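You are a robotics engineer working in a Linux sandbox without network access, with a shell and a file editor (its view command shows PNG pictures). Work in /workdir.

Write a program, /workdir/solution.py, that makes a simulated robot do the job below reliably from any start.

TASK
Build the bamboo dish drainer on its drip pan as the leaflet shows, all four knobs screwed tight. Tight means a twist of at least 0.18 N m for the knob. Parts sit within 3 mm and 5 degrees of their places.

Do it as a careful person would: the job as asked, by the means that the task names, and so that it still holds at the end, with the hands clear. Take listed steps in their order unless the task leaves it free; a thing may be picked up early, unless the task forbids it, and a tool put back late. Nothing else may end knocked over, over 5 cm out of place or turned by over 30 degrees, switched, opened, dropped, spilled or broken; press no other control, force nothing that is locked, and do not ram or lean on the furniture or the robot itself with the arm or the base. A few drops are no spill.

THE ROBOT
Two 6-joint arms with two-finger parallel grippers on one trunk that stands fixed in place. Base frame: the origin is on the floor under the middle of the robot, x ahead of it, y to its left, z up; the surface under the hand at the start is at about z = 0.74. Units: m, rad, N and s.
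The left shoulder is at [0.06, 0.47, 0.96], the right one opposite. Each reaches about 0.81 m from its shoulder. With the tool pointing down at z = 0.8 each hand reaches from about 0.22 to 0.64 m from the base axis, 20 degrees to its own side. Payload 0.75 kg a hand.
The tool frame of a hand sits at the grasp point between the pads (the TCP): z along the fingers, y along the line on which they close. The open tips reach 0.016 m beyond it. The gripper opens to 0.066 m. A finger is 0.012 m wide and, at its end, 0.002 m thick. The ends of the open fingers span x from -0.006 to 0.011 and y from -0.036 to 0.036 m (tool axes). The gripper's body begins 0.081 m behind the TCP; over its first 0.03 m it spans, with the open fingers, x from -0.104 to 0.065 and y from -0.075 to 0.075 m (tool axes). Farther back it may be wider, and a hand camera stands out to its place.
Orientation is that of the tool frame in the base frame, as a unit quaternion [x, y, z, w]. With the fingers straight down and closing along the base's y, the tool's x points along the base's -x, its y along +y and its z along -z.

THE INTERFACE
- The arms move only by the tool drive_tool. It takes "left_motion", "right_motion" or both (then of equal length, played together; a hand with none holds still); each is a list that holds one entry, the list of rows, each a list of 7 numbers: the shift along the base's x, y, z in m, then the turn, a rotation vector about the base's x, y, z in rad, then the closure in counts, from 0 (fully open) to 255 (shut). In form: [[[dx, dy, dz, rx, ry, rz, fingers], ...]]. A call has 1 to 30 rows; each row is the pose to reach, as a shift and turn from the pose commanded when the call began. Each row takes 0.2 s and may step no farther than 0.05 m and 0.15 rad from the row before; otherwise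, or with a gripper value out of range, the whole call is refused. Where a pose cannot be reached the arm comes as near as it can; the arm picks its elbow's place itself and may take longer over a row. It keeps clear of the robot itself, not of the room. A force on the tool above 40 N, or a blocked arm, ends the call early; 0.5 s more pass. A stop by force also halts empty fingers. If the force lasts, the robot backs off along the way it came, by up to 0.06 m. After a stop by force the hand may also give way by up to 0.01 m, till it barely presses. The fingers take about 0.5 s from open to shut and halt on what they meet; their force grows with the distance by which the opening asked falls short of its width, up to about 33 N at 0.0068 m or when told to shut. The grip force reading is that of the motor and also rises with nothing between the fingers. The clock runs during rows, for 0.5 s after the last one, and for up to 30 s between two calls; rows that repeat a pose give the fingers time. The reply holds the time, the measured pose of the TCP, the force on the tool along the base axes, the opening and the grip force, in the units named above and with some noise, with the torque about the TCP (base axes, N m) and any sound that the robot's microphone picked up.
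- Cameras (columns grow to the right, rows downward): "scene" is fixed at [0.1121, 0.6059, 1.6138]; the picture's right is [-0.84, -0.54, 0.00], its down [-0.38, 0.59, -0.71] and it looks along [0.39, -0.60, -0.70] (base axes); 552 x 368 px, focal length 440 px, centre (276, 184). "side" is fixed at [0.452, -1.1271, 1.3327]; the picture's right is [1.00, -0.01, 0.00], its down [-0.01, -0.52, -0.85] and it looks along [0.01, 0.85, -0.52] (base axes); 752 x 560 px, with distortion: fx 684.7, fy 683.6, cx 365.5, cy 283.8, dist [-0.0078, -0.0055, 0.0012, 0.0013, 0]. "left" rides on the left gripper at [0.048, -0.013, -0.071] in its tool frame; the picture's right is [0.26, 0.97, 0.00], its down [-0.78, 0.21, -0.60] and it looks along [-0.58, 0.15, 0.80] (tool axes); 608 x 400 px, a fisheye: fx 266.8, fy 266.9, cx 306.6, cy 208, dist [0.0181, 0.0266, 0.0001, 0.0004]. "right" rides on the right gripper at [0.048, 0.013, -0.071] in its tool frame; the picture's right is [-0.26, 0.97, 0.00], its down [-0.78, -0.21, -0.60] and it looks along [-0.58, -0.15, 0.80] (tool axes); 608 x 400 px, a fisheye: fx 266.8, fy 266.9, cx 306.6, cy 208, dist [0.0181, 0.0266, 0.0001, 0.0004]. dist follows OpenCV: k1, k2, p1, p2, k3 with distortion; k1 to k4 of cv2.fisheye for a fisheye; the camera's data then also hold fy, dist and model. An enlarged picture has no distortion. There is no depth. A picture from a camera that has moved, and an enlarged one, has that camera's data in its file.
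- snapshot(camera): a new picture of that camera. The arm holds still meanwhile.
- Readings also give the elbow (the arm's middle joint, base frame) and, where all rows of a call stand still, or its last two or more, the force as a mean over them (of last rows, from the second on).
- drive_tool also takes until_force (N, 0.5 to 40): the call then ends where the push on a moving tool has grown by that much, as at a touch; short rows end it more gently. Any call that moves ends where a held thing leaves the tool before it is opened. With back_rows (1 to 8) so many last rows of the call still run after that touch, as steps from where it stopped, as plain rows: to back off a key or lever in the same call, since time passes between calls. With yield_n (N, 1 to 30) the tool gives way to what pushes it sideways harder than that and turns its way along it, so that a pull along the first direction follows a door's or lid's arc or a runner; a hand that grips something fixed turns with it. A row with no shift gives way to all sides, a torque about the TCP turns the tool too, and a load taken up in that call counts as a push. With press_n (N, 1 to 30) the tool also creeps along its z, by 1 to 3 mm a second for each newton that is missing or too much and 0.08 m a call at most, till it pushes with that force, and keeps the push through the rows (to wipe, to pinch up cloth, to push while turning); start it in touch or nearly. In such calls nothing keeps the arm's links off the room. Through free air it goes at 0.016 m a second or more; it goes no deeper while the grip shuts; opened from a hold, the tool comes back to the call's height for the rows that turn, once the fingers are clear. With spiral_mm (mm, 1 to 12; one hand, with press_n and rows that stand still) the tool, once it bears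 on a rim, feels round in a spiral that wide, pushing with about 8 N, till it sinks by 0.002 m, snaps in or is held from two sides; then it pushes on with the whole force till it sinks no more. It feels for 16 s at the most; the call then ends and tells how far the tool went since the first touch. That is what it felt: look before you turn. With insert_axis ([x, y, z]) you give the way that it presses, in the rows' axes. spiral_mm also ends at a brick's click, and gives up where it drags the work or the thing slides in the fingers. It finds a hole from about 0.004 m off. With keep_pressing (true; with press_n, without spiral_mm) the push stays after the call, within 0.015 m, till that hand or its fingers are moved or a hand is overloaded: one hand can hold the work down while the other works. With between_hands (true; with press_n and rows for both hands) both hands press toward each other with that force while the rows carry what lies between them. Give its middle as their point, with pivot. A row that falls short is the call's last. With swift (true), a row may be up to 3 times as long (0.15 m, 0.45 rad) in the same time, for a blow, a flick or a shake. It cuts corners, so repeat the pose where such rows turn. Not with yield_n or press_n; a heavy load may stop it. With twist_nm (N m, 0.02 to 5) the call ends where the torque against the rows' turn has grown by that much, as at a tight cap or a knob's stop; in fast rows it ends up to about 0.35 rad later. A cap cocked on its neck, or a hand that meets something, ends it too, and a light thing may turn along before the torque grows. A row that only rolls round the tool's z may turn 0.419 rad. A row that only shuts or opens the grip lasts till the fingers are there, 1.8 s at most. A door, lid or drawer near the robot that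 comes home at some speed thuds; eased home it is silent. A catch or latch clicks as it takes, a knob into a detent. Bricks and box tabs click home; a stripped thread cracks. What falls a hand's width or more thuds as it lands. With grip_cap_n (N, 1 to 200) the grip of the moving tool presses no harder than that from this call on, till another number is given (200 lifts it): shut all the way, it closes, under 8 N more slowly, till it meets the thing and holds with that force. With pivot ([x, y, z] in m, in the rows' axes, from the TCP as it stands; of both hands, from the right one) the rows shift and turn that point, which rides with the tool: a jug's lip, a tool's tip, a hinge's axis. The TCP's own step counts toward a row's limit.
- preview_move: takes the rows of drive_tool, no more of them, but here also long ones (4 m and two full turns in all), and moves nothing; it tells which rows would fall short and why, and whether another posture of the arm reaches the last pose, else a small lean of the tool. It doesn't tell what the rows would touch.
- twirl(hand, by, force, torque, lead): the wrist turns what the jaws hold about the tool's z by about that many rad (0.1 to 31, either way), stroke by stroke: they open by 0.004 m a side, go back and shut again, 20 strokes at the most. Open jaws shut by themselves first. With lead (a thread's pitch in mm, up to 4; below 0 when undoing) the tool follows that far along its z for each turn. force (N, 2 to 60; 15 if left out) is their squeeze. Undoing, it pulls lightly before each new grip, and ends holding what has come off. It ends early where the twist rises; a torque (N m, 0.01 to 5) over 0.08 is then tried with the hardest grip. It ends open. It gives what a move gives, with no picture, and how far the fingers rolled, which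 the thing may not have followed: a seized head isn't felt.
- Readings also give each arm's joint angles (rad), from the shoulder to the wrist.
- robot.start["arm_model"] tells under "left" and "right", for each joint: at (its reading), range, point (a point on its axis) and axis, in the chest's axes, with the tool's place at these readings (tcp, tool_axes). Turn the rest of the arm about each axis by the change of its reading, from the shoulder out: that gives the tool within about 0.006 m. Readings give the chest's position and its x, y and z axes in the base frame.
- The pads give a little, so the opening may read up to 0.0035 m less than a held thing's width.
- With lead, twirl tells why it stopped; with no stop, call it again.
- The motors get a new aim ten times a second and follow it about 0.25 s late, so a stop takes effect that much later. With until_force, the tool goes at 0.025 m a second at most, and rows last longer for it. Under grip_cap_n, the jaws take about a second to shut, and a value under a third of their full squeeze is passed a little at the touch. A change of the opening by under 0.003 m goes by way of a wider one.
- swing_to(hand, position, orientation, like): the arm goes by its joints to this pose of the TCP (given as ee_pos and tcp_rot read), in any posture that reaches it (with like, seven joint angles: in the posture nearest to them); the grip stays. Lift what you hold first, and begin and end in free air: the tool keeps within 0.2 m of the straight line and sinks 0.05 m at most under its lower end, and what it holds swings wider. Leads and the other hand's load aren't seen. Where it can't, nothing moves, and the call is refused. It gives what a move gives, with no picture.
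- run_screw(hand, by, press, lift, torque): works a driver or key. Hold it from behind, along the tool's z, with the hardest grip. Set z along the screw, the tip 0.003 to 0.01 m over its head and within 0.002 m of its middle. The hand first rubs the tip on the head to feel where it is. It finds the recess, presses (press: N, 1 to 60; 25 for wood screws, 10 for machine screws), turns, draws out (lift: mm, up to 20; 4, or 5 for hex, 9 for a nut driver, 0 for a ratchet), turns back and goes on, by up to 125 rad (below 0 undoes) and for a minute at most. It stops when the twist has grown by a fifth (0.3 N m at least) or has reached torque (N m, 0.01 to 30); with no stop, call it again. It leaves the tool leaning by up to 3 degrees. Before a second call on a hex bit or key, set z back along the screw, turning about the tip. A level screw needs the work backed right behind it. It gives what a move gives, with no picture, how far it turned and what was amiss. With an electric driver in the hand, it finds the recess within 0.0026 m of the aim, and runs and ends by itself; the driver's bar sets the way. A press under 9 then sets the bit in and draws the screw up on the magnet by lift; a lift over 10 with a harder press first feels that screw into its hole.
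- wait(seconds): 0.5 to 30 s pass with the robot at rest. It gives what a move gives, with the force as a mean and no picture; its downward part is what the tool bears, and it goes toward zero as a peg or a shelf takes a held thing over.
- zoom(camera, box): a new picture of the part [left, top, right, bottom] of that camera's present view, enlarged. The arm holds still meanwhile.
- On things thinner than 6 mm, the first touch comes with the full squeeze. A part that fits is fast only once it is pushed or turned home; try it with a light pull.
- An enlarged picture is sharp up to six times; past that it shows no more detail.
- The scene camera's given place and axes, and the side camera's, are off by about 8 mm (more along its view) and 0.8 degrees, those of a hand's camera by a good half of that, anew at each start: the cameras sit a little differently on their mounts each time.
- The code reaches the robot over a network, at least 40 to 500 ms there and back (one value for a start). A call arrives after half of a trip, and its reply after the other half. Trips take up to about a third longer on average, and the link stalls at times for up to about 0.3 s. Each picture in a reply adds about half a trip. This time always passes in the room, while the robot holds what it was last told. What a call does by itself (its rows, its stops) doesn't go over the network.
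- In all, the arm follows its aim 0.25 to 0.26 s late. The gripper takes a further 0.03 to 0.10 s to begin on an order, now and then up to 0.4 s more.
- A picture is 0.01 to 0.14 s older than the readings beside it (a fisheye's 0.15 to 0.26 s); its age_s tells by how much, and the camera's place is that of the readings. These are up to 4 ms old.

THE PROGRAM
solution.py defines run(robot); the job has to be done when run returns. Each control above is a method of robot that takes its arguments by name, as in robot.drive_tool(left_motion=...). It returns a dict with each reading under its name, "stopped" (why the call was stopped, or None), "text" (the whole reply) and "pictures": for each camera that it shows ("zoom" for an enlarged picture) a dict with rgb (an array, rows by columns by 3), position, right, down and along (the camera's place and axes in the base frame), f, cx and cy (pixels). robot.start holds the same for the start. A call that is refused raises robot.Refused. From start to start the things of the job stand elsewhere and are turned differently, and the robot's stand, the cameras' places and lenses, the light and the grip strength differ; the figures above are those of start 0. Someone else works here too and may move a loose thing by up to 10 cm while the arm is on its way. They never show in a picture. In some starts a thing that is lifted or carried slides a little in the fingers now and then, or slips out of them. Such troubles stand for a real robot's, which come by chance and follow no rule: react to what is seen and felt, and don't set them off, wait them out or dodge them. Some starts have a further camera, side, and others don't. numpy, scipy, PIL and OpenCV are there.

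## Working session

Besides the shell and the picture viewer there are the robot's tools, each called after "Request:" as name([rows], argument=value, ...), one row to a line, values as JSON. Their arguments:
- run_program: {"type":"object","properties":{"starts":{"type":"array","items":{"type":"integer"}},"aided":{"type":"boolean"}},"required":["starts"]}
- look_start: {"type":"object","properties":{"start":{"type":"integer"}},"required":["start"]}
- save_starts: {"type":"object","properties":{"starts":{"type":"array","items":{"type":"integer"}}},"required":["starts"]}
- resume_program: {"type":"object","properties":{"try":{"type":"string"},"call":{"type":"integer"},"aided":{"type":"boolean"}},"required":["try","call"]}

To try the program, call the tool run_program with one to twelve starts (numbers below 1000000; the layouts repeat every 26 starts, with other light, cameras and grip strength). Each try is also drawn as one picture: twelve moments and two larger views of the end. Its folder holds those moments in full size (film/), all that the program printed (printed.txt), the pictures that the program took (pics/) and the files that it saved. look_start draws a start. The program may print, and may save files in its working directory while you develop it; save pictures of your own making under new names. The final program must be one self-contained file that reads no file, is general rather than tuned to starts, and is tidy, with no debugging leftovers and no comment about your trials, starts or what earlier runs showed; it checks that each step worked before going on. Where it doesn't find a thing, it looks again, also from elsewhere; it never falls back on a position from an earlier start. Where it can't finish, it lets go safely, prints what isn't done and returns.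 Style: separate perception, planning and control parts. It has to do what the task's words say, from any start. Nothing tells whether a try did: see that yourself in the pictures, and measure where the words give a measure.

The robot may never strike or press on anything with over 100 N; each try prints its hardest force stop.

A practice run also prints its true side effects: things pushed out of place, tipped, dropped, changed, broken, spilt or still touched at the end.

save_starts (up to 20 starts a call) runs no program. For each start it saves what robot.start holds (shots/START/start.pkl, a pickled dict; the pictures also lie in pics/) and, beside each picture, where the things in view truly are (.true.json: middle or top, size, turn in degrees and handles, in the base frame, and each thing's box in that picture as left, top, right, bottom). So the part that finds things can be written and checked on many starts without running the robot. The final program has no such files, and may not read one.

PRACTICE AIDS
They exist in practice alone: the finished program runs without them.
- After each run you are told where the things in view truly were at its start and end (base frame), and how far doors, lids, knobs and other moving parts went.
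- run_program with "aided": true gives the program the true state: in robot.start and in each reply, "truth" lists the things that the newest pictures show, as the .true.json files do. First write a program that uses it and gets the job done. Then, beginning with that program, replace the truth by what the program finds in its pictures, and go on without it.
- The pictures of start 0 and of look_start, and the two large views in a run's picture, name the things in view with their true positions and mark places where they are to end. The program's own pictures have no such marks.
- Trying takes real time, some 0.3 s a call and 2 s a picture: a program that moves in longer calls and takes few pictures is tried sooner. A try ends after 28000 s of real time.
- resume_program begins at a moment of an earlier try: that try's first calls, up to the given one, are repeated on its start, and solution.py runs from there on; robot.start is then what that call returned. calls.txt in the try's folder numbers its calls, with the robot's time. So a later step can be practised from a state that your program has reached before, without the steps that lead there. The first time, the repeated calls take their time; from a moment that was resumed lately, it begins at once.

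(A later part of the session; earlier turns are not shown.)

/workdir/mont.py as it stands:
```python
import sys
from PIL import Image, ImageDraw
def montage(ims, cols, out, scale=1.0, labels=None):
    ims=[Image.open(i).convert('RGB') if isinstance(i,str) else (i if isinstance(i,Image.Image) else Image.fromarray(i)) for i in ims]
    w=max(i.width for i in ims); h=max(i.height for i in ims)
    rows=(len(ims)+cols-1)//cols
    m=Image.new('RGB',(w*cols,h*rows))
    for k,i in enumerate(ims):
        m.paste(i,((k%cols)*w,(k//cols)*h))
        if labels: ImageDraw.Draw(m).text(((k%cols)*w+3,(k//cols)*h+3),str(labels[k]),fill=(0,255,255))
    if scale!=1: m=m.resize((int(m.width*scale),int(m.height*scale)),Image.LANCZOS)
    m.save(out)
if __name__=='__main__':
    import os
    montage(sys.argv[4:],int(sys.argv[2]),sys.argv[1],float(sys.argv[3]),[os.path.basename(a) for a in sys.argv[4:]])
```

Request:
run_program(starts=[181,176,208,210,213,215,216,218,219,222,223,224], aided=true)

```text
start 181: the program ran to its end; ended at 2374 s after 1404 calls; force stops 0; side effects: none; picture: runs/041_start181/film.png
truly, at the start (base frame, m): drip pan middle [0.534, -0.255, 0.753], turned -85.0 degrees; end frame middle [0.534, -0.487, 0.75], turned -95.0 degrees; end frame middle [0.584, -0.672, 0.75], turned -97.0 degrees; slat middle [0.517, -0.078, 0.748], turned 2.0 degrees; slat middle [0.515, -0.028, 0.748], turned 4.0 degrees; slat middle [0.441, 0.024, 0.748], turned -1.0 degrees; slat middle [0.501, 0.059, 0.748], turned 1.0 degrees; slat middle [0.502, 0.092, 0.748], turned 0.0 degrees; four-peg rail middle [0.509, 0.138, 0.747], turned 1.0 degrees; long peg middle [0.369, -0.474, 0.803], turned -86.0 degrees; long peg middle [0.372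, -0.516, 0.803], turned -86.0 degrees; long peg middle [0.375, -0.558, 0.803], turned -86.0 degrees; long peg middle [0.378, -0.6, 0.803], turned -86.0 degrees; three-peg rail middle [0.344, -0.293, 0.747], turned 78.0 degrees; short peg middle [0.329, -0.498, 0.786], turned -86.0 degrees; short peg middle [0.332, -0.54, 0.786], turned -86.0 degrees
truly, at the end (base frame, m): drip pan middle [0.364, -0.038, 0.753], turned -87.0 degrees; end frame middle [0.359, 0.076, 0.8], turned 93.0 degrees; end frame middle [0.37, -0.153, 0.8], turned 93.0 degrees; slat middle [0.305, -0.041, 0.793], turned 93.0 degrees; slat middle [0.335, -0.04, 0.793], turned -87.0 degrees; slat middle [0.365, -0.039, 0.793], turned -87.0 degrees; slat middle [0.425, -0.036, 0.793], turned -87.0 degrees; slat middle [0.395, -0.037, 0.793], turned -87.0 degrees; four-peg rail middle [0.449, -0.034, 0.839], turned -87.0 degrees; long peg middle [0.448, -0.008, 0.889], turned -164.0 degrees; long peg middle [0.445, 0.044, 0.889], turned -131.0 degrees; long peg middle [0.45, -0.061, 0.889], turned -166.0 degrees; long peg middle [0.453, -0.113, 0.889], turned 116.0 degrees; three-peg rail middle [0.28, -0.043, 0.839], turned -87.0 degrees; short peg middle [0.277, 0.022, 0.872], turned 116.0 degrees; short peg middle [0.28, -0.043, 0.872], turned 116.0 degrees

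start 176: the program ran to its end; ended at 2458 s after 1206 calls; force stops 0; side effects: none; picture: runs/041_start176/film.png
truly, at the start (base frame, m): drip pan middle [0.565, -0.219, 0.753], turned -92.0 degrees; end frame middle [0.562, -0.438, 0.75], turned -88.0 degrees; end frame middle [0.575, -0.605, 0.75], turned -93.0 degrees; slat middle [0.497, -0.034, 0.748], turned 0.0 degrees; slat middle [0.517, 0.03, 0.748], turned 0.0 degrees; slat middle [0.553, 0.062, 0.748], turned 1.0 degrees; slat middle [0.481, 0.095, 0.748], turned 0.0 degrees; slat middle [0.542, 0.137, 0.748], turned 4.0 degrees; four-peg rail middle [0.598, 0.313, 0.747], turned 168.0 degrees; long peg middle [0.421, -0.446, 0.803], turned -103.0 degrees; long peg middle [0.412, -0.487, 0.803], turned -103.0 degrees; long peg middle [0.403, -0.528, 0.803], turned -103.0 degrees; long peg middle [0.393, -0.569, 0.803], turned -103.0 degrees; three-peg rail middle [0.381, -0.22, 0.747], turned 72.0 degrees; short peg middle [0.376, -0.457, 0.786], turned -103.0 degrees; short peg middle [0.366, -0.498, 0.786], turned -103.0 degrees
truly, at the end (base frame, m): drip pan middle [0.419, -0.009, 0.753], turned -91.0 degrees; end frame middle [0.422, 0.106, 0.8], turned 89.0 degrees; end frame middle [0.416, -0.124, 0.8], turned 89.0 degrees; slat middle [0.479, -0.01, 0.793], turned 89.0 degrees; slat middle [0.39, -0.008, 0.793], turned 88.0 degrees; slat middle [0.419, -0.008, 0.793], turned -92.0 degrees; slat middle [0.45, -0.009, 0.793], turned -91.0 degrees; slat middle [0.359, -0.007, 0.793], turned -91.0 degrees; four-peg rail middle [0.503, -0.011, 0.839], turned 89.0 degrees; long peg middle [0.501, -0.09, 0.889], turned 43.0 degrees; long peg middle [0.504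, 0.015, 0.889], turned 43.0 degrees; long peg middle [0.503, -0.038, 0.889], turned 42.0 degrees; long peg middle [0.506, 0.067, 0.889], turned -158.0 degrees; three-peg rail middle [0.335, -0.007, 0.839], turned -91.0 degrees; short peg middle [0.334, -0.072, 0.872], turned 178.0 degrees; short peg middle [0.335, -0.007, 0.872], turned -158.0 degrees

start 208: the program ran to its end; ended at 2154 s after 1241 calls; force stops 0; side effects: none; picture: runs/041_start208/film.png
truly, at the start (base frame, m): drip pan middle [0.656, -0.141, 0.753], turned -90.0 degrees; end frame middle [0.61, -0.385, 0.75], turned -97.0 degrees; end frame middle [0.614, -0.557, 0.75], turned -108.0 degrees; slat middle [0.574, 0.032, 0.748], turned 2.0 degrees; slat middle [0.618, 0.072, 0.748], turned 1.0 degrees; slat middle [0.512, 0.115, 0.748], turned -2.0 degrees; slat middle [0.606, 0.154, 0.748], turned 0.0 degrees; slat middle [0.683, 0.239, 0.748], turned -7.0 degrees; four-peg rail middle [0.732, 0.345, 0.747], turned 166.0 degrees; long peg middle [0.45, -0.346, 0.803], turned -90.0 degrees; long peg middle [0.451, -0.388, 0.803], turned -90.0 degrees; long peg middle [0.451, -0.43, 0.803], turned -90.0 degrees; long peg middle [0.451, -0.472, 0.803], turned -90.0 degrees; three-peg rail middle [0.45, -0.154, 0.747], turned -95.0 degrees; short peg middle [0.408, -0.367, 0.786], turned -90.0 degrees; short peg middle [0.409, -0.409, 0.786], turned -90.0 degrees
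truly, at the end (base frame, m): drip pan middle [0.481, 0.063, 0.753], turned -79.0 degrees; end frame middle [0.459, 0.176, 0.8], turned 101.0 degrees; end frame middle [0.502, -0.05, 0.8], turned -79.0 degrees; slat middle [0.452, 0.057, 0.793], turned -79.0 degrees; slat middle [0.511, 0.069, 0.793], turned -79.0 degrees; slat middle [0.481, 0.063, 0.793], turned -79.0 degrees; slat middle [0.422, 0.052, 0.793], turned -79.0 degrees; slat middle [0.54, 0.074, 0.793], turned -79.0 degrees; four-peg rail middle [0.564, 0.079, 0.839], turned 101.0 degrees; long peg middle [0.578, 0.002, 0.889], turned -146.0 degrees; long peg middle [0.568, 0.053, 0.889], turned 10.0 degrees; long peg middle [0.559, 0.104, 0.889], turned 39.0 degrees; long peg middle [0.55, 0.155, 0.889], turned 134.0 degrees; three-peg rail middle [0.398, 0.047, 0.839], turned 101.0 degrees; short peg middle [0.41, -0.016, 0.872], turned 56.0 degrees; short peg middle [0.385, 0.111, 0.872], turned -124.0 degrees

start 210: the program ran to its end; ended at 1828 s after 986 calls; force stops 0; side effects: none; picture: runs/041_start210/film.png
truly, at the start (base frame, m): drip pan middle [0.541, -0.16, 0.753], turned -96.0 degrees; end frame middle [0.554, -0.39, 0.75], turned -94.0 degrees; end frame middle [0.618, -0.562, 0.75], turned -91.0 degrees; slat middle [0.523, 0.027, 0.748], turned -3.0 degrees; slat middle [0.506, 0.07, 0.748], turned 0.0 degrees; slat middle [0.514, 0.108, 0.748], turned 4.0 degrees; slat middle [0.509, 0.153, 0.748], turned -3.0 degrees; slat middle [0.503, 0.195, 0.748], turned 2.0 degrees; four-peg rail middle [0.413, 0.328, 0.747], turned 18.0 degrees; long peg middle [0.385, -0.41, 0.803], turned -97.0 degrees; long peg middle [0.38, -0.451, 0.803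], turned -97.0 degrees; long peg middle [0.375, -0.493, 0.803], turned -97.0 degrees; long peg middle [0.37, -0.535, 0.803], turned -97.0 degrees; three-peg rail middle [0.333, -0.074, 0.747], turned -92.0 degrees; short peg middle [0.341, -0.425, 0.786], turned -97.0 degrees; short peg middle [0.336, -0.467, 0.786], turned -97.0 degrees
truly, at the end (base frame, m): drip pan middle [0.37, -0.078, 0.753], turned -88.0 degrees; end frame middle [0.366, 0.037, 0.8], turned 92.0 degrees; end frame middle [0.374, -0.193, 0.8], turned 92.0 degrees; slat middle [0.34, -0.078, 0.793], turned -88.0 degrees; slat middle [0.369, -0.077, 0.793], turned -88.0 degrees; slat middle [0.43, -0.075, 0.793], turned -88.0 degrees; slat middle [0.399, -0.076, 0.793], turned -88.0 degrees; slat middle [0.31, -0.079, 0.793], turned -88.0 degrees; four-peg rail middle [0.454, -0.074, 0.839], turned 92.0 degrees; long peg middle [0.456, -0.152, 0.889], turned 159.0 degrees; long peg middle [0.455, -0.1, 0.889], turned 92.0 degrees; long peg middle [0.453, -0.049, 0.889], turned 70.0 degrees; long peg middle [0.451, 0.003, 0.889], turned -155.0 degrees; three-peg rail middle [0.285, -0.08, 0.839], turned -88.0 degrees; short peg middle [0.285, -0.08, 0.872], turned -155.0 degrees; short peg middle [0.287, -0.145, 0.872], turned -20.0 degrees

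start 213: the program ran to its end; ended at 2097 s after 1225 calls; force stops 0; side effects: none; picture: runs/041_start213/film.png
truly, at the start (base frame, m): drip pan middle [0.582, -0.092, 0.753], turned 174.0 degrees; end frame middle [0.588, -0.308, 0.75], turned -92.0 degrees; end frame middle [0.569, -0.495, 0.75], turned -61.0 degrees; slat middle [0.552, 0.102, 0.748], turned 170.0 degrees; slat middle [0.326, -0.051, 0.748], turned -90.0 degrees; slat middle [0.494, 0.162, 0.748], turned 0.0 degrees; slat middle [0.506, 0.205, 0.748], turned 1.0 degrees; slat middle [0.55, 0.246, 0.748], turned 0.0 degrees; four-peg rail middle [0.685, 0.337, 0.747], turned 13.0 degrees; long peg middle [0.415, -0.338, 0.803], turned -88.0 degrees; long peg middle [0.417, -0.379, 0.803], turned -88.0 degrees; long peg middle [0.418, -0.421, 0.803], turned -88.0 degrees; long peg middle [0.42, -0.463, 0.803], turned -88.0 degrees; three-peg rail middle [0.374, -0.162, 0.747], turned 85.0 degrees; short peg middle [0.374, -0.36, 0.786], turned -88.0 degrees; short peg middle [0.375, -0.402, 0.786], turned -88.0 degrees
truly, at the end (base frame, m): drip pan middle [0.455, 0.079, 0.753], turned -172.0 degrees; end frame middle [0.341, 0.064, 0.8], turned 8.0 degrees; end frame middle [0.568, 0.095, 0.8], turned 8.0 degrees; slat middle [0.463, 0.02, 0.793], turned 8.0 degrees; slat middle [0.447, 0.139, 0.793], turned 8.0 degrees; slat middle [0.451, 0.109, 0.793], turned 8.0 degrees; slat middle [0.455, 0.08, 0.793], turned 8.0 degrees; slat middle [0.459, 0.05, 0.793], turned -172.0 degrees; four-peg rail middle [0.466, -0.004, 0.839], turned -172.0 degrees; long peg middle [0.44, -0.008, 0.889], turned 9.0 degrees; long peg middle [0.543, 0.006, 0.889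], turned -127.0 degrees; long peg middle [0.389, -0.014, 0.889], turned -149.0 degrees; long peg middle [0.492, -0.001, 0.889], turned -130.0 degrees; three-peg rail middle [0.443, 0.164, 0.839], turned -172.0 degrees; short peg middle [0.379, 0.155, 0.872], turned -127.0 degrees; short peg middle [0.442, 0.164, 0.872], turned -127.0 degrees

start 215: the program ran to its end; ended at 2216 s after 1162 calls; force stops 0; side effects: none; picture: runs/041_start215/film.png
truly, at the start (base frame, m): drip pan middle [0.622, -0.099, 0.753], turned -93.0 degrees; end frame middle [0.658, -0.34, 0.75], turned -91.0 degrees; end frame middle [0.675, -0.52, 0.75], turned -81.0 degrees; slat middle [0.595, 0.077, 0.748], turned 1.0 degrees; slat middle [0.584, 0.115, 0.748], turned -1.0 degrees; slat middle [0.685, 0.181, 0.748], turned -10.0 degrees; slat middle [0.705, 0.387, 0.748], turned -168.0 degrees; slat middle [0.6, 0.246, 0.748], turned 0.0 degrees; four-peg rail middle [0.615, 0.298, 0.747], turned 5.0 degrees; long peg middle [0.474, -0.285, 0.803], turned -79.0 degrees; long peg middle [0.482, -0.326, 0.803], turned -79.0 degrees; long peg middle [0.49, -0.367, 0.803], turned -79.0 degrees; long peg middle [0.498, -0.408, 0.803], turned -79.0 degrees; three-peg rail middle [0.458, -0.1, 0.747], turned -90.0 degrees; short peg middle [0.437, -0.314, 0.786], turned -79.0 degrees; short peg middle [0.445, -0.355, 0.786], turned -79.0 degrees
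truly, at the end (base frame, m): drip pan middle [0.488, 0.055, 0.753], turned -77.0 degrees; end frame middle [0.463, 0.167, 0.8], turned 103.0 degrees; end frame middle [0.513, -0.058, 0.8], turned -77.0 degrees; slat middle [0.517, 0.061, 0.793], turned -77.0 degrees; slat middle [0.546, 0.067, 0.793], turned -77.0 degrees; slat middle [0.488, 0.054, 0.793], turned -78.0 degrees; slat middle [0.459, 0.048, 0.793], turned 103.0 degrees; slat middle [0.43, 0.041, 0.793], turned -77.0 degrees; four-peg rail middle [0.571, 0.074, 0.839], turned -77.0 degrees; long peg middle [0.576, 0.048, 0.889], turned -10.0 degrees; long peg middle [0.565, 0.099, 0.889], turned 11.0 degrees; long peg middle [0.554, 0.15, 0.889], turned 69.0 degrees; long peg middle [0.588, -0.003, 0.889], turned -122.0 degrees; three-peg rail middle [0.405, 0.036, 0.839], turned -78.0 degrees; short peg middle [0.405, 0.036, 0.872], turned 57.0 degrees; short peg middle [0.391, 0.099, 0.872], turned 57.0 degrees

start 216: the program ran to its end; ended at 1781 s after 1088 calls; force stops 0; side effects: none; picture: runs/041_start216/film.png
truly, at the start (base frame, m): drip pan middle [0.597, -0.047, 0.753], turned -93.0 degrees; end frame middle [0.634, -0.296, 0.75], turned -90.0 degrees; end frame middle [0.66, -0.47, 0.75], turned -104.0 degrees; slat middle [0.604, 0.135, 0.748], turned 1.0 degrees; slat middle [0.606, 0.17, 0.748], turned 0.0 degrees; slat middle [0.603, 0.205, 0.748], turned 2.0 degrees; slat middle [0.674, 0.262, 0.748], turned 1.0 degrees; slat middle [0.618, 0.337, 0.748], turned 5.0 degrees; four-peg rail middle [0.613, 0.442, 0.747], turned 173.0 degrees; long peg middle [0.499, -0.309, 0.803], turned -105.0 degrees; long peg middle [0.488, -0.35, 0.803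], turned -105.0 degrees; long peg middle [0.477, -0.39, 0.803], turned -105.0 degrees; long peg middle [0.466, -0.431, 0.803], turned -105.0 degrees; three-peg rail middle [0.388, -0.098, 0.747], turned 95.0 degrees; short peg middle [0.453, -0.319, 0.786], turned -105.0 degrees; short peg middle [0.442, -0.359, 0.786], turned -105.0 degrees
truly, at the end (base frame, m): drip pan middle [0.471, -0.031, 0.753], turned -88.0 degrees; end frame middle [0.467, 0.083, 0.8], turned 92.0 degrees; end frame middle [0.474, -0.146, 0.8], turned 92.0 degrees; slat middle [0.5, -0.03, 0.793], turned -88.0 degrees; slat middle [0.44, -0.032, 0.793], turned -88.0 degrees; slat middle [0.41, -0.033, 0.793], turned -88.0 degrees; slat middle [0.47, -0.031, 0.793], turned -88.0 degrees; slat middle [0.53, -0.029, 0.793], turned -88.0 degrees; four-peg rail middle [0.555, -0.028, 0.839], turned 91.0 degrees; long peg middle [0.554, -0.002, 0.889], turned -43.0 degrees; long peg middle [0.552, 0.05, 0.889], turned -120.0 degrees; long peg middle [0.555, -0.055, 0.889], turned -155.0 degrees; long peg middle [0.556, -0.107, 0.889], turned -178.0 degrees; three-peg rail middle [0.386, -0.034, 0.839], turned -89.0 degrees; short peg middle [0.387, -0.099, 0.872], turned 160.0 degrees; short peg middle [0.385, -0.034, 0.872], turned 160.0 degrees

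start 218: the program ran to its end; ended at 2029 s after 1187 calls; force stops 0; side effects: none; picture: runs/041_start218/film.png
truly, at the start (base frame, m): drip pan middle [0.593, -0.101, 0.753], turned -100.0 degrees; end frame middle [0.58, -0.344, 0.75], turned -88.0 degrees; end frame middle [0.608, -0.529, 0.75], turned -66.0 degrees; slat middle [0.55, 0.078, 0.748], turned 0.0 degrees; slat middle [0.599, 0.121, 0.748], turned 3.0 degrees; slat middle [0.545, 0.164, 0.748], turned 2.0 degrees; slat middle [0.559, 0.201, 0.748], turned -2.0 degrees; slat middle [0.607, 0.244, 0.748], turned 4.0 degrees; four-peg rail middle [0.556, 0.403, 0.747], turned -60.0 degrees; long peg middle [0.415, -0.364, 0.803], turned -79.0 degrees; long peg middle [0.423, -0.406, 0.803], turned -79.0 degrees; long peg middle [0.43, -0.447, 0.803], turned -79.0 degrees; long peg middle [0.438, -0.488, 0.803], turned -79.0 degrees; three-peg rail middle [0.412, -0.085, 0.747], turned -93.0 degrees; short peg middle [0.377, -0.393, 0.786], turned -79.0 degrees; short peg middle [0.385, -0.434, 0.786], turned -79.0 degrees
truly, at the end (base frame, m): drip pan middle [0.414, -0.015, 0.753], turned -91.0 degrees; end frame middle [0.416, 0.1, 0.8], turned 89.0 degrees; end frame middle [0.412, -0.13, 0.8], turned 89.0 degrees; slat middle [0.384, -0.014, 0.793], turned -91.0 degrees; slat middle [0.354, -0.014, 0.793], turned -91.0 degrees; slat middle [0.473, -0.015, 0.793], turned -91.0 degrees; slat middle [0.413, -0.015, 0.793], turned -91.0 degrees; slat middle [0.444, -0.015, 0.793], turned -91.0 degrees; four-peg rail middle [0.498, -0.017, 0.839], turned -91.0 degrees; long peg middle [0.496, -0.095, 0.889], turned -158.0 degrees; long peg middle [0.498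, -0.043, 0.889], turned 67.0 degrees; long peg middle [0.498, 0.009, 0.889], turned 44.0 degrees; long peg middle [0.5, 0.061, 0.889], turned 45.0 degrees; three-peg rail middle [0.33, -0.013, 0.839], turned 89.0 degrees; short peg middle [0.331, 0.053, 0.872], turned 89.0 degrees; short peg middle [0.33, -0.013, 0.872], turned -157.0 degrees

start 219: the program ran to its end; ended at 1777 s after 1003 calls; force stops 0; side effects: none; picture: runs/041_start219/film.png
truly, at the start (base frame, m): drip pan middle [0.599, -0.098, 0.753], turned -94.0 degrees; end frame middle [0.562, -0.335, 0.75], turned -100.0 degrees; end frame middle [0.692, -0.497, 0.75], turned -82.0 degrees; slat middle [0.55, 0.078, 0.748], turned 0.0 degrees; slat middle [0.504, 0.121, 0.748], turned 3.0 degrees; slat middle [0.55, 0.166, 0.748], turned 1.0 degrees; slat middle [0.479, 0.209, 0.748], turned -3.0 degrees; slat middle [0.545, 0.254, 0.748], turned 0.0 degrees; four-peg rail middle [0.655, 0.295, 0.747], turned -180.0 degrees; long peg middle [0.407, -0.34, 0.803], turned -88.0 degrees; long peg middle [0.408, -0.382, 0.803], turned -88.0 degrees; long peg middle [0.409, -0.424, 0.803], turned -88.0 degrees; long peg middle [0.411, -0.466, 0.803], turned -88.0 degrees; three-peg rail middle [0.383, -0.129, 0.747], turned 106.0 degrees; short peg middle [0.365, -0.362, 0.786], turned -88.0 degrees; short peg middle [0.367, -0.404, 0.786], turned -88.0 degrees
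truly, at the end (base frame, m): drip pan middle [0.408, -0.003, 0.753], turned -90.0 degrees; end frame middle [0.407, -0.118, 0.8], turned 90.0 degrees; end frame middle [0.409, 0.112, 0.8], turned 90.0 degrees; slat middle [0.379, -0.003, 0.793], turned -90.0 degrees; slat middle [0.348, -0.003, 0.793], turned -90.0 degrees; slat middle [0.468, -0.004, 0.793], turned -90.0 degrees; slat middle [0.408, -0.003, 0.793], turned -91.0 degrees; slat middle [0.438, -0.003, 0.793], turned -90.0 degrees; four-peg rail middle [0.492, -0.003, 0.839], turned 90.0 degrees; long peg middle [0.492, -0.029, 0.889], turned 44.0 degrees; long peg middle [0.493, 0.074, 0.889], turned -157.0 degrees; long peg middle [0.491, -0.082, 0.889], turned -158.0 degrees; long peg middle [0.492, 0.022, 0.889], turned -135.0 degrees; three-peg rail middle [0.324, -0.003, 0.839], turned -90.0 degrees; short peg middle [0.323, -0.068, 0.872], turned 179.0 degrees; short peg middle [0.323, -0.003, 0.872], turned 113.0 degrees

start 222: the program ran to its end; ended at 1850 s after 1121 calls; force stops 0; side effects: none; picture: runs/041_start222/film.png
truly, at the start (base frame, m): drip pan middle [0.625, -0.057, 0.753], turned -94.0 degrees; end frame middle [0.649, -0.284, 0.75], turned -85.0 degrees; end frame middle [0.725, -0.462, 0.75], turned -82.0 degrees; slat middle [0.564, 0.121, 0.748], turned -4.0 degrees; slat middle [0.6, 0.181, 0.748], turned -1.0 degrees; slat middle [0.6, 0.212, 0.748], turned 0.0 degrees; slat middle [0.59, 0.466, 0.748], turned -175.0 degrees; slat middle [0.548, 0.333, 0.748], turned 0.0 degrees; four-peg rail middle [0.618, 0.379, 0.747], turned 180.0 degrees; long peg middle [0.499, -0.319, 0.803], turned -109.0 degrees; long peg middle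 [0.485, -0.359, 0.803], turned -109.0 degrees; long peg middle [0.472, -0.398, 0.803], turned -109.0 degrees; long peg middle [0.459, -0.438, 0.803], turned -109.0 degrees; three-peg rail middle [0.421, -0.091, 0.747], turned -83.0 degrees; short peg middle [0.452, -0.325, 0.786], turned -109.0 degrees; short peg middle [0.439, -0.365, 0.786], turned -109.0 degrees
truly, at the end (base frame, m): drip pan middle [0.484, 0.049, 0.753], turned -79.0 degrees; end frame middle [0.506, -0.064, 0.8], turned 101.0 degrees; end frame middle [0.461, 0.162, 0.8], turned 101.0 degrees; slat middle [0.483, 0.05, 0.793], turned -79.0 degrees; slat middle [0.455, 0.044, 0.793], turned -79.0 degrees; slat middle [0.425, 0.038, 0.793], turned -79.0 degrees; slat middle [0.543, 0.061, 0.793], turned 101.0 degrees; slat middle [0.513, 0.056, 0.793], turned -79.0 degrees; four-peg rail middle [0.567, 0.066, 0.839], turned 101.0 degrees; long peg middle [0.562, 0.091, 0.889], turned -34.0 degrees; long peg middle [0.552, 0.142, 0.889], turned -180.0 degrees; long peg middle [0.572, 0.04, 0.889], turned -146.0 degrees; long peg middle [0.582, -0.011, 0.889], turned -123.0 degrees; three-peg rail middle [0.401, 0.033, 0.839], turned 102.0 degrees; short peg middle [0.414, -0.031, 0.872], turned 32.0 degrees; short peg middle [0.4, 0.033, 0.872], turned -169.0 degrees

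start 223: the program ran to its end; ended at 2257 s after 1119 calls; force stops 0; side effects: none; picture: runs/041_start223/film.png
truly, at the start (base frame, m): drip pan middle [0.554, -0.099, 0.753], turned -90.0 degrees; end frame middle [0.576, -0.328, 0.75], turned -90.0 degrees; end frame middle [0.647, -0.483, 0.75], turned -88.0 degrees; slat middle [0.5, 0.083, 0.748], turned -2.0 degrees; slat middle [0.506, 0.12, 0.748], turned 0.0 degrees; slat middle [0.552, 0.151, 0.748], turned 1.0 degrees; slat middle [0.457, 0.411, 0.748], turned -171.0 degrees; slat middle [0.555, 0.236, 0.748], turned -2.0 degrees; four-peg rail middle [0.497, 0.315, 0.747], turned -170.0 degrees; long peg middle [0.402, -0.354, 0.803], turned -102.0 degrees; long peg middle [0.393, -0.395, 0.803], turned -102.0 degrees; long peg middle [0.384, -0.436, 0.803], turned -102.0 degrees; long peg middle [0.375, -0.478, 0.803], turned -102.0 degrees; three-peg rail middle [0.39, -0.16, 0.747], turned -99.0 degrees; short peg middle [0.356, -0.366, 0.786], turned -102.0 degrees; short peg middle [0.348, -0.407, 0.786], turned -102.0 degrees
truly, at the end (base frame, m): drip pan middle [0.374, -0.056, 0.753], turned -90.0 degrees; end frame middle [0.373, -0.17, 0.8], turned 89.0 degrees; end frame middle [0.375, 0.059, 0.8], turned 90.0 degrees; slat middle [0.344, -0.055, 0.793], turned -91.0 degrees; slat middle [0.434, -0.056, 0.793], turned 89.0 degrees; slat middle [0.404, -0.056, 0.793], turned -91.0 degrees; slat middle [0.314, -0.055, 0.793], turned -91.0 degrees; slat middle [0.374, -0.056, 0.793], turned -91.0 degrees; four-peg rail middle [0.458, -0.056, 0.839], turned 89.0 degrees; long peg middle [0.457, -0.134, 0.889], turned 158.0 degrees; long peg middle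 [0.458, -0.082, 0.889], turned 45.0 degrees; long peg middle [0.458, -0.03, 0.889], turned 44.0 degrees; long peg middle [0.459, 0.022, 0.889], turned 45.0 degrees; three-peg rail middle [0.29, -0.055, 0.839], turned -90.0 degrees; short peg middle [0.29, -0.12, 0.872], turned -68.0 degrees; short peg middle [0.289, -0.054, 0.872], turned 67.0 degrees

start 224: the program ran to its end; ended at 2164 s after 1164 calls; force stops 0; side effects: none; picture: runs/041_start224/film.png
truly, at the start (base frame, m): drip pan middle [0.616, -0.109, 0.753], turned -89.0 degrees; end frame middle [0.704, -0.34, 0.75], turned -95.0 degrees; end frame middle [0.629, -0.528, 0.75], turned -107.0 degrees; slat middle [0.613, 0.081, 0.748], turned -3.0 degrees; slat middle [0.605, 0.126, 0.748], turned 4.0 degrees; slat middle [0.6, 0.162, 0.748], turned 0.0 degrees; slat middle [0.63, 0.209, 0.748], turned -179.0 degrees; slat middle [0.675, 0.249, 0.748], turned 0.0 degrees; four-peg rail middle [0.607, 0.308, 0.747], turned -3.0 degrees; long peg middle [0.482, -0.297, 0.803], turned -97.0 degrees; long peg middle [0.477, -0.339, 0.803], turned -97.0 degrees; long peg middle [0.472, -0.38, 0.803], turned -97.0 degrees; long peg middle [0.467, -0.422, 0.803], turned -97.0 degrees; three-peg rail middle [0.413, -0.077, 0.747], turned -107.0 degrees; short peg middle [0.438, -0.313, 0.786], turned -97.0 degrees; short peg middle [0.433, -0.354, 0.786], turned -97.0 degrees
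truly, at the end (base frame, m): drip pan middle [0.484, 0.037, 0.753], turned -75.0 degrees; end frame middle [0.454, 0.148, 0.8], turned 105.0 degrees; end frame middle [0.513, -0.074, 0.8], turned 105.0 degrees; slat middle [0.425, 0.022, 0.793], turned -75.0 degrees; slat middle [0.454, 0.03, 0.793], turned -75.0 degrees; slat middle [0.483, 0.037, 0.793], turned -75.0 degrees; slat middle [0.512, 0.045, 0.793], turned 105.0 degrees; slat middle [0.541, 0.053, 0.793], turned -75.0 degrees; four-peg rail middle [0.565, 0.059, 0.839], turned -75.0 degrees; long peg middle [0.558, 0.084, 0.889], turned -31.0 degrees; long peg middle [0.545, 0.135, 0.889], turned -16.0 degrees; long peg middle [0.584, -0.017, 0.889], turned -120.0 degrees; long peg middle [0.571, 0.034, 0.889], turned 16.0 degrees; three-peg rail middle [0.401, 0.015, 0.839], turned -75.0 degrees; short peg middle [0.418, -0.048, 0.872], turned 50.0 degrees; short peg middle [0.401, 0.014, 0.872], turned 60.0 degrees
```

```bash
cd /workdir; for d in runs/041_*; do echo "== $d"; grep -h "SETBACK\|END\|INJECT\|Error\|thud\|crack" $d/log.txt | cut -c1-110; grep -h "tightened" $d/log.txt | awk '{printf "%s%s ", $1,$3}'; echo; done
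```

```text
== runs/041_start176
[99] CALL drive_tool stopped in row 8 (right hand): the held thing left the tool; the commanded pose is now th
[99] SETBACK the right arm was stopped: stopped in row 8 (right hand): the held thing left the tool; the comma
[870] INJECTED retest
[1206] END The drainer is built and its four knobs are tight. t 2458 real 3589 cpu 167 MB 261
[589]0.2654 [674]0.3059 [757]0.3047 [866]0.2963 [895]0.2546 [924]0.2758 [948]0.2455 [973]0.2884 
== runs/041_start181
[441] SETBACK the three-peg rail doesn't go in
[731] SETBACK the knob can't go in as it now sits in the fingers
[835] SETBACK the knob doesn't look as it should
[846] SETBACK the knob has moved
[854] SETBACK the right hand is held up
[876] SETBACK the knob is not where it was
[889] SETBACK the knob has moved
[891] SETBACK the knob is not where it was
[946] SETBACK some parts are nowhere to be seen
[1064] INJECTED retest
[1404] END The drainer is built and its four knobs are tight. t 2373 real 3640 cpu 247 MB 271
[596]0.2592 [695]0.233 [812]0.3079 [1060]0.2468 [1082]0.245 [1109]0.2763 [1141]0.2697 [1169]0.2588 
== runs/041_start208
[1241] END The drainer is built and its four knobs are tight. t 2153 real 3541 cpu 161 MB 292
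[635]0.3205 [728]0.2875 [836]0.3073 [987]0.2997 
== runs/041_start210
[986] END The drainer is built and its four knobs are tight. t 1827 real 2938 cpu 133 MB 261
[493]0.2987 [577]0.2817 [681]0.3397 [783]0.2992 
== runs/041_start213
[259] SETBACK the slat doesn't go in
[882] SETBACK a knob hasn't come tight
[1225] END The drainer is built and its four knobs are tight. t 2096 real 3400 cpu 169 MB 260
[587]0.2935 [692]0.294 [804]0.3113 [945]0.286 
== runs/041_start215
[62] SETBACK the slat has moved
[88] SETBACK the slat is not where it was
[1162] END The drainer is built and its four knobs are tight. t 2215 real 3407 cpu 165 MB 279
[571]0.3204 [659]0.3075 [771]0.06147 [801]0.3105 [907]0.3096 
== runs/041_start216
[1088] END The drainer is built and its four knobs are tight. t 1781 real 2951 cpu 152 MB 276
[528]0.3081 [628]0.3075 [741]0.3104 [847]0.288 
== runs/041_start218
[381] SETBACK the four-peg rail has moved
[384] SETBACK the four-peg rail has moved
[693] SETBACK the knob doesn't look as it should
[712] SETBACK the knob has tipped in the fingers
[747] SETBACK a knob has shifted
[758] SETBACK a knob has shifted
[769] SETBACK a knob has shifted
[780] SETBACK a knob has shifted
[789] SETBACK a knob has shifted
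[799] SETBACK the knob is not where it was
[826] SETBACK a knob has shifted
[837] SETBACK the knob is not where it was
[860] SETBACK the fingers missed the knob
[1187] END The drainer is built and its four knobs are tight. t 2028 real 3306 cpu 237 MB 272
[492]0.2836 [574]0.2868 [673]0.3268 [960]0.2926 
== runs/041_start219
[1003] END The drainer is built and its four knobs are tight. t 1777 real 2812 cpu 126 MB 276
[484]0.2874 [575]0.2999 [682]0.2918 [784]0.2819 
== runs/041_start222
[1121] END The drainer is built and its four knobs are tight. t 1850 real 3128 cpu 135 MB 272
[508]0.2905 [620]0.318 [732]0.06922 [761]0.3103 [866]0.304 
== runs/041_start223
[845] SETBACK the left arm was stopped: stopped in row 8 (left hand): the held thing left the tool; the comman
[1119] END The drainer is built and its four knobs are tight. t 2257 real 3510 cpu 145 MB 278
[593]0.2984 [682]0.2934 [766]0.2997 [839]0.05051 [901]0.2907 
== runs/041_start224
[1164] END The drainer is built and its four knobs are tight. t 2164 real 3284 cpu 146 MB 291
[545]0.2831 [648]0.2849 [762]0.07108 [794]0.288 [915]0.3159 
```

```bash
cd /workdir && cat > dev/tw.py <<'EOF'
import sys,re
for l in open('/workdir/runs/%s/log.txt'%sys.argv[1]):
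    if 'retest' in l: print('retest')
    if 'tightened' in l:
        a,b=[[float(x) for x in g.split()] for g in re.findall(r'\[([^\]]*)\]',l)[1:3]]
        print(l.split()[0],l.split()[2],' '.join('%d'%round(x) for x in a),'|',' '.join('%d'%round(x*10-260) for x in b))
EOF
python3 dev/tw.py 041_start181;python3 dev/tw.py 041_start176
```

```text
[596] 0.2592 14 17 21 18 11 9 3 3 -2 14 18 25 23 28 27 19 26 | 10 10 10 10 10 10 10 7 4 4 1 1 1 1 1 1 4 7
[695] 0.233 6 2 3 6 16 16 20 24 26 19 22 22 | 10 7 7 4 1 1 1 1 1 1 1 4 7
[812] 0.3079 -1 4 14 19 21 27 31 34 | 7 4 1 1 1 1 1 1 1
[1060] 0.2468 11 4 3 0 12 18 25 24 26 21 | 10 10 7 4 1 1 1 1 1 4 7
retest
[1082] 0.245 14 26 26 21 | 1 1 1 4 7
[1109] 0.2763 9 11 10 4 -4 12 22 27 32 25 | 10 10 10 7 7 4 1 1 1 4 7
[1141] 0.2697 22 15 12 10 10 7 7 4 18 27 31 23 22 | 7 10 10 10 10 10 7 4 1 1 1 1 4 7
[1169] 0.2588 12 14 9 7 6 1 8 19 25 28 25 21 | 10 10 10 10 7 7 4 1 1 1 1 4 7
[589] 0.2654 5 -2 16 18 18 16 21 26 27 22 29 27 23 | 6 5 2 2 2 2 2 2 2 2 2 5 6 8
[674] 0.3059 17 21 21 25 28 28 35 | 2 2 2 2 2 2 2 2
[757] 0.3047 18 21 21 26 26 31 35 | 0 0 0 0 0 0 0 2
[866] 0.2963 9 0 3 1 12 20 21 28 30 30 | 10 9 6 4 2 2 0 0 0 2 2
retest
[895] 0.2546 13 14 12 8 2 3 -2 15 24 26 27 20 20 | 9 10 10 10 9 6 4 2 2 2 2 5 6 9
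[924] 0.2758 19 17 16 10 12 7 7 5 11 15 25 31 26 26 | 6 8 9 10 10 10 8 6 3 2 2 2 3 6 8
[948] 0.2455 7 -1 4 1 2 16 26 26 21 20 | 10 10 8 6 4 2 2 2 3 6 8
[973] 0.2884 13 10 7 6 1 5 16 27 31 28 | 10 10 10 8 6 3 2 0 0 2 4
```

```bash
cd /workdir && cat lg.sh; ./lg.sh 041_start218 680 865 "SAVED\|lowered\|lead\|hunt\|recapture" | cut -c1-190 | head -120
```

```text
#!/bin/bash
# lg.sh RUN lo hi [exclude]
awk -F'[][]' -v a=$2 -v b=$3 '$2>=a && $2<=b' /workdir/runs/$1/log.txt | grep -vE "SAVED${4:+|$4}" | cut -c1-${W:-170}
[682]    closed 0.0259 0.0278
[683] OP leg knob (0.41,0.35,-94) ('(0.32,0.01,92)', False, None) t 1169 real 2000 cpu 105
[685]     recapture knob 165/22
[685]    look ra:165/84 sl:35/100 kn:73/65
[690]     recapture knob 140/54
[690]    look ra:124/61e4 kn:142/54e47
[690] OP pick knob (0.32,0.01,92) R0/0 t 1181 real 2028 cpu 109
[693]     recapture knob 94/51
[693]    look ra:149/19e17 sl:73/100 kn:89/44e39
[693] SETBACK the knob doesn't look as it should
[698]    look pa:127/74 ra:260/94 ra:182/86 fr:92/93 fr:109/98 sl:261/87 sl:179/98 sl:213/88 sl:234/87 sl:194/99 kn:73/94 kn:71/96 kn:37/78
[698]     hunt knob 0.60 72/81 [323.2 14.0 849.8] 116 [-0.7 0.2 -0.6]
[698]     hunt knob 0.57 77/90 [323.4 14.4 851.7] 126 [0.5 0.5 0.7]
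[698]     hunt knob 0.56 68/84 [321.4 14.7 850.4] 8 [-0.8 -0.1 -0.6]
[698]     hunt knob 0.60 74/87 [322.2 14.4 850.6] -40 [-0.5 0.5 -0.7]
[698]     hunt knob 0.60 73/89 [323.7 14.3 851.0] 129 [0.4 0.6 0.7]
[698]     hunt knob 0.59 56/82 [323.8 14.5 851.0] 71 [-0.7 0.6 0.4]
[698]     hunt knob 0.60 53/70 [324.6 17.8 856.5] -87 [0.9 -0.3 0.1]
[698]     hunt knob 0.60 71/93 [321.5 14.8 851.4] -3 [0.8 -0.2 0.6]
[698]     hunt knob 0.59 56/80 [324.2 17.2 854.6] 118 [0.4 0.9 0.3]
[702]     side knob [0.8 -0.3 0.5] 264/49
[702]     side knob [0.7 0.6 0.2] 263/50
[702]     side knob [0.8 0.3 -0.6] 280/43
[702]     side knob [0.8 -0.6 -0.2] 257/53
[702] OP pick knob (0.33,0.01,-5) R2/18 t 1209 real 2065 cpu 116
[705]     recapture knob 252/67
[705]    look pa:35/0 ra:236/54e31 sl:96/100 sl:89/100 kn:256/62
[709]    closed 0.0266 0.0278
[710]     SHORT 0.551
[710] OP leg knob (0.33,0.01,-1) ('(0.32,-0.05,1)', False, None) t 1226 real 2082 cpu 118
[712]     recapture knob 167/36
[712]     recapture knob 19/90
[712]    look ra:231/95 sl:50/100 kn:21/91
[712] SETBACK the knob has tipped in the fingers
[713] OP leg knob (0.30,-0.04,1) ('(0.50,-0.13,159)', 0, None) t 1232 real 2092 cpu 120
[717]     recapture knob 229/0
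[717]    look ra:236/63 fr:146/58e43 sl:69/100 sl:109/89 kn:240/0e1
[717]    sighted: in hand [0.0 0.0 -0.0 -0.0 -0.1 0.0] doubt 4.61 off [1.7 0.7 27.2]
[721]     recapture knob 43/0
[721]    look pa:29/79e38 ra:284/95 fr:173/94 sl:125/95 sl:12/100 sl:156/89 kn:211/54e46
[721]    sighted: in hand [-30.0 12.9 5.2 11.2 -5.3 -4.2] doubt 0.73 off [-23.8 22.7 14.3]
[723]    lowered to 15.5 [-0.8 2.5 16.4] [-6.6 -5.7 0.4]
[724]    lowered to 15 [0.5 -0.2 15.3] [1.9 1.9 0.1]
[725]    lowered to 14.5 [0.5 -0.2 15.2] [-0.6 0.8 0.1]
[726]    lowered to 14 [-0.9 0.9 13.1] [3.4 3.6 0.5]
[727]    lowered to 14 [-1.2 0.7 13.1] [-6.1 -3.6 -1.5]
[728]    lowered to 13.5 [-0.4 0.9 13.4] [-6.4 -5.2 0.8]
[729]    lowered to 8 [-0.1 3.4 11.0] [4.1 5.9 7.2]
[730]    lowered to 4 [-1.1 2.5 7.6] [0.0 2.0 2.2]
[735]    look pa:54/98 ra:279/79 fr:134/84 sl:153/77 sl:28/100 sl:188/88 kn:258/72
[735]    seated knob [-4.6 3.0 7.4] [-4.7 2.8]
[735] OP screw knob (0.49,-0.13,159) right t 1266 real 2159 cpu 126
[739]    look pa:129/99 ra:181/82 fr:51/84 sl:88/94 sl:56/78 kn:141/8e1
[742]     recapture knob 148/26
[742]    look pa:195/90 ra:226/78 fr:61/89 fr:41/100 sl:169/89 sl:13/95 sl:92/83 sl:68/87 sl:27/95 kn:19/99 kn:132/10e2 kn:13/79
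[742]    seated knob [0.4 -0.2 6.0] [-0.5 -0.3]
[744]     recapture knob 126/10
[744]    look pa:195/90 ra:227/76 fr:62/84 fr:41/100 sl:168/88 sl:13/95 sl:95/90 sl:68/88 sl:27/95 kn:17/94 kn:141/15e4 kn:13/79
[744]    seated knob [0.4 -0.0 6.1] [-0.7 -0.4]
[747]     recapture knob 274/34
[747]    look pa:134/100 ra:354/79 fr:112/83 sl:171/87 sl:63/77 sl:120/94 kn:270/31e18
[747]    seated knob [0.3 0.2 6.0] [-0.7 -0.5]
[747] SETBACK a knob has shifted
[747] OP screw knob (0.50,-0.14,159) right t 1289 real 2192 cpu 133
[750]    look pa:124/89 ra:180/80 fr:39/97 sl:82/90 sl:55/90 kn:141/10e1
[753]     recapture knob 127/13
[753]    look pa:173/69 ra:185/74 ra:13/76 fr:38/82 fr:55/88 sl:148/91 sl:27/100 sl:85/87 sl:48/92 sl:27/100 kn:132/14e3 kn:21/69
[753]    seated knob [0.1 0.2 6.1] [-0.5 -0.1]
[755]     recapture knob 126/9
[755]    look pa:171/71 ra:182/75 ra:13/82 fr:43/79 fr:56/91 sl:150/90 sl:27/100 sl:83/87 sl:48/92 sl:28/100 kn:144/14e4 kn:21/77
[755]    seated knob [0.1 0.4 6.1] [-0.6 -0.1]
[758]     recapture knob 282/37
[758]    look pa:130/99 ra:349/79 fr:101/82 sl:167/92 sl:62/79 sl:122/94 kn:274/34e26
[758]    seated knob [-0.2 0.5 6.0] [-0.5 -0.3]
[758] SETBACK a knob has shifted
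[758] OP screw knob (0.50,-0.14,159) right t 1309 real 2221 cpu 140
[761]    look pa:127/96 ra:182/82 fr:42/97 sl:87/91 sl:56/88 kn:142/10e1
[764]     recapture knob 148/31
[764]    look pa:180/69 ra:185/73 fr:50/89 fr:51/90 sl:143/89 sl:20/100 sl:77/86 sl:39/91 sl:21/97 kn:139/12e3 kn:13/88
[764]    seated knob [0.2 0.0 6.1] [-0.5 -0.0]
[766]     recapture knob 129/12
[766]    look pa:183/69 ra:188/73 fr:51/79 fr:52/88 sl:142/90 sl:20/100 sl:79/81 sl:40/91 sl:21/100 kn:138/13e3 kn:14/100
[766]    seated knob [0.2 0.1 6.1] [-0.6 -0.1]
[769]     recapture knob 270/30
[769]    look pa:135/100 ra:347/80 fr:111/80 sl:168/92 sl:64/80 sl:119/95 kn:277/31e21
[769]    seated knob [0.2 0.3 6.0] [-0.6 -0.3]
[769] SETBACK a knob has shifted
[769] OP screw knob (0.50,-0.14,159) right t 1328 real 2252 cpu 146
[772]    look pa:122/89 ra:184/82 fr:34/89 sl:86/91 sl:57/65 kn:144/9e1
[775]     recapture knob 147/27
[775]    look pa:160/65 ra:183/71 ra:13/70 fr:44/75 fr:50/96 sl:147/87 sl:23/100 sl:79/88 sl:44/91 sl:26/100 kn:141/23e23 kn:21/73
[775]    seated knob [0.1 0.3 6.0] [-0.4 -0.0]
[777]     recapture knob 127/18
[777]    look pa:174/70 ra:187/73 ra:13/70 fr:47/72 fr:50/95 sl:150/90 sl:23/97 sl:79/89 sl:44/92 sl:27/100 kn:144/17e4 kn:21/90
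[777]    seated knob [0.1 0.4 6.0] [-0.5 0.0]
[780]     recapture knob 277/35
[780]    look pa:129/100 ra:344/82 fr:106/75 sl:160/91 sl:58/88 sl:119/94 kn:274/34e22
[780]    seated knob [-0.1 0.5 6.0] [-0.5 -0.2]
[780] SETBACK a knob has shifted
[780] OP screw knob (0.50,-0.14,159) right t 1348 real 2286 cpu 154
[783]    look pa:128/90 ra:185/84 fr:42/85 sl:84/90 sl:57/61 kn:138/10e2
[786]     recapture knob 151/26
[786]    look pa:177/68 ra:187/71 fr:58/74 fr:47/90 sl:144/92 sl:23/100 sl:85/78 sl:42/92 sl:25/100 kn:139/12e3 kn:20/89
[786]    seated knob [0.2 -0.0 6.0] [-0.4 -0.0]
[789]     recapture knob 75/51
[789]    look pa:141/59 ra:110/76 fr:48/88 sl:23/100 sl:20/96 sl:89/99 sl:25/100 kn:72/54e47 kn:20/89
[789]    seated knob [-3.6 2.1 7.6] [6.0 6.4]
[789] SETBACK a knob has shifted
[789] OP screw knob (0.49,-0.13,159) right t 1363 real 2310 cpu 158
[791]    look pa:128/96 ra:184/80 fr:42/96 sl:102/88 sl:59/72 kn:138/12e2
[792]     SHORT 0.5003
[794]     recapture knob 164/33
[794]    look pa:175/70 ra:182/73 fr:52/79 fr:48/90 sl:148/88 sl:23/100 sl:82/87 sl:42/90 sl:25/100 kn:133/16e5 kn:20/89
[794]    seated knob [0.1 0.2 6.1] [-0.4 0.0]
[796]     recapture knob 128/15
[796]    look pa:175/70 ra:184/71 fr:41/80 fr:48/90 sl:149/87 sl:23/100 sl:81/91 sl:43/90 sl:24/100 kn:139/15e4 kn:20/89
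[796]    seated knob [0.1 0.4 6.1] [-0.5 0.0]
[799]     recapture knob 278/36
[799]    look pa:131/99 ra:343/82 fr:102/76 sl:163/93 sl:63/84 sl:120/93 kn:266/29e16
[799]    seated knob [-0.2 0.6 6.0] [-0.4 -0.2]
```

```bash
cd /workdir && cat ov.py; python3 ov.py runs/041_start218 684 748 0.42
```

```text
import sys,glob
from mont import montage
from PIL import Image
d=sys.argv[1];lo,hi=int(sys.argv[2]),int(sys.argv[3]);ims=[];lab=[]
for f in sorted(glob.glob(d+'/ov_*.jpg')):
    n=int(f.split('ov_')[1][:4])
    if lo<=n<=hi:
        im=Image.open(f)
        for k in range(im.width//608): ims.append(im.crop((k*608,0,k*608+608,608)));lab.append(n)
ims=ims[:12];montage(ims,min(len(ims),3 if len(ims)<7 else 4),'/workdir/pics/m1.png',float(sys.argv[4]) if len(sys.argv)>4 else .7,lab)
```

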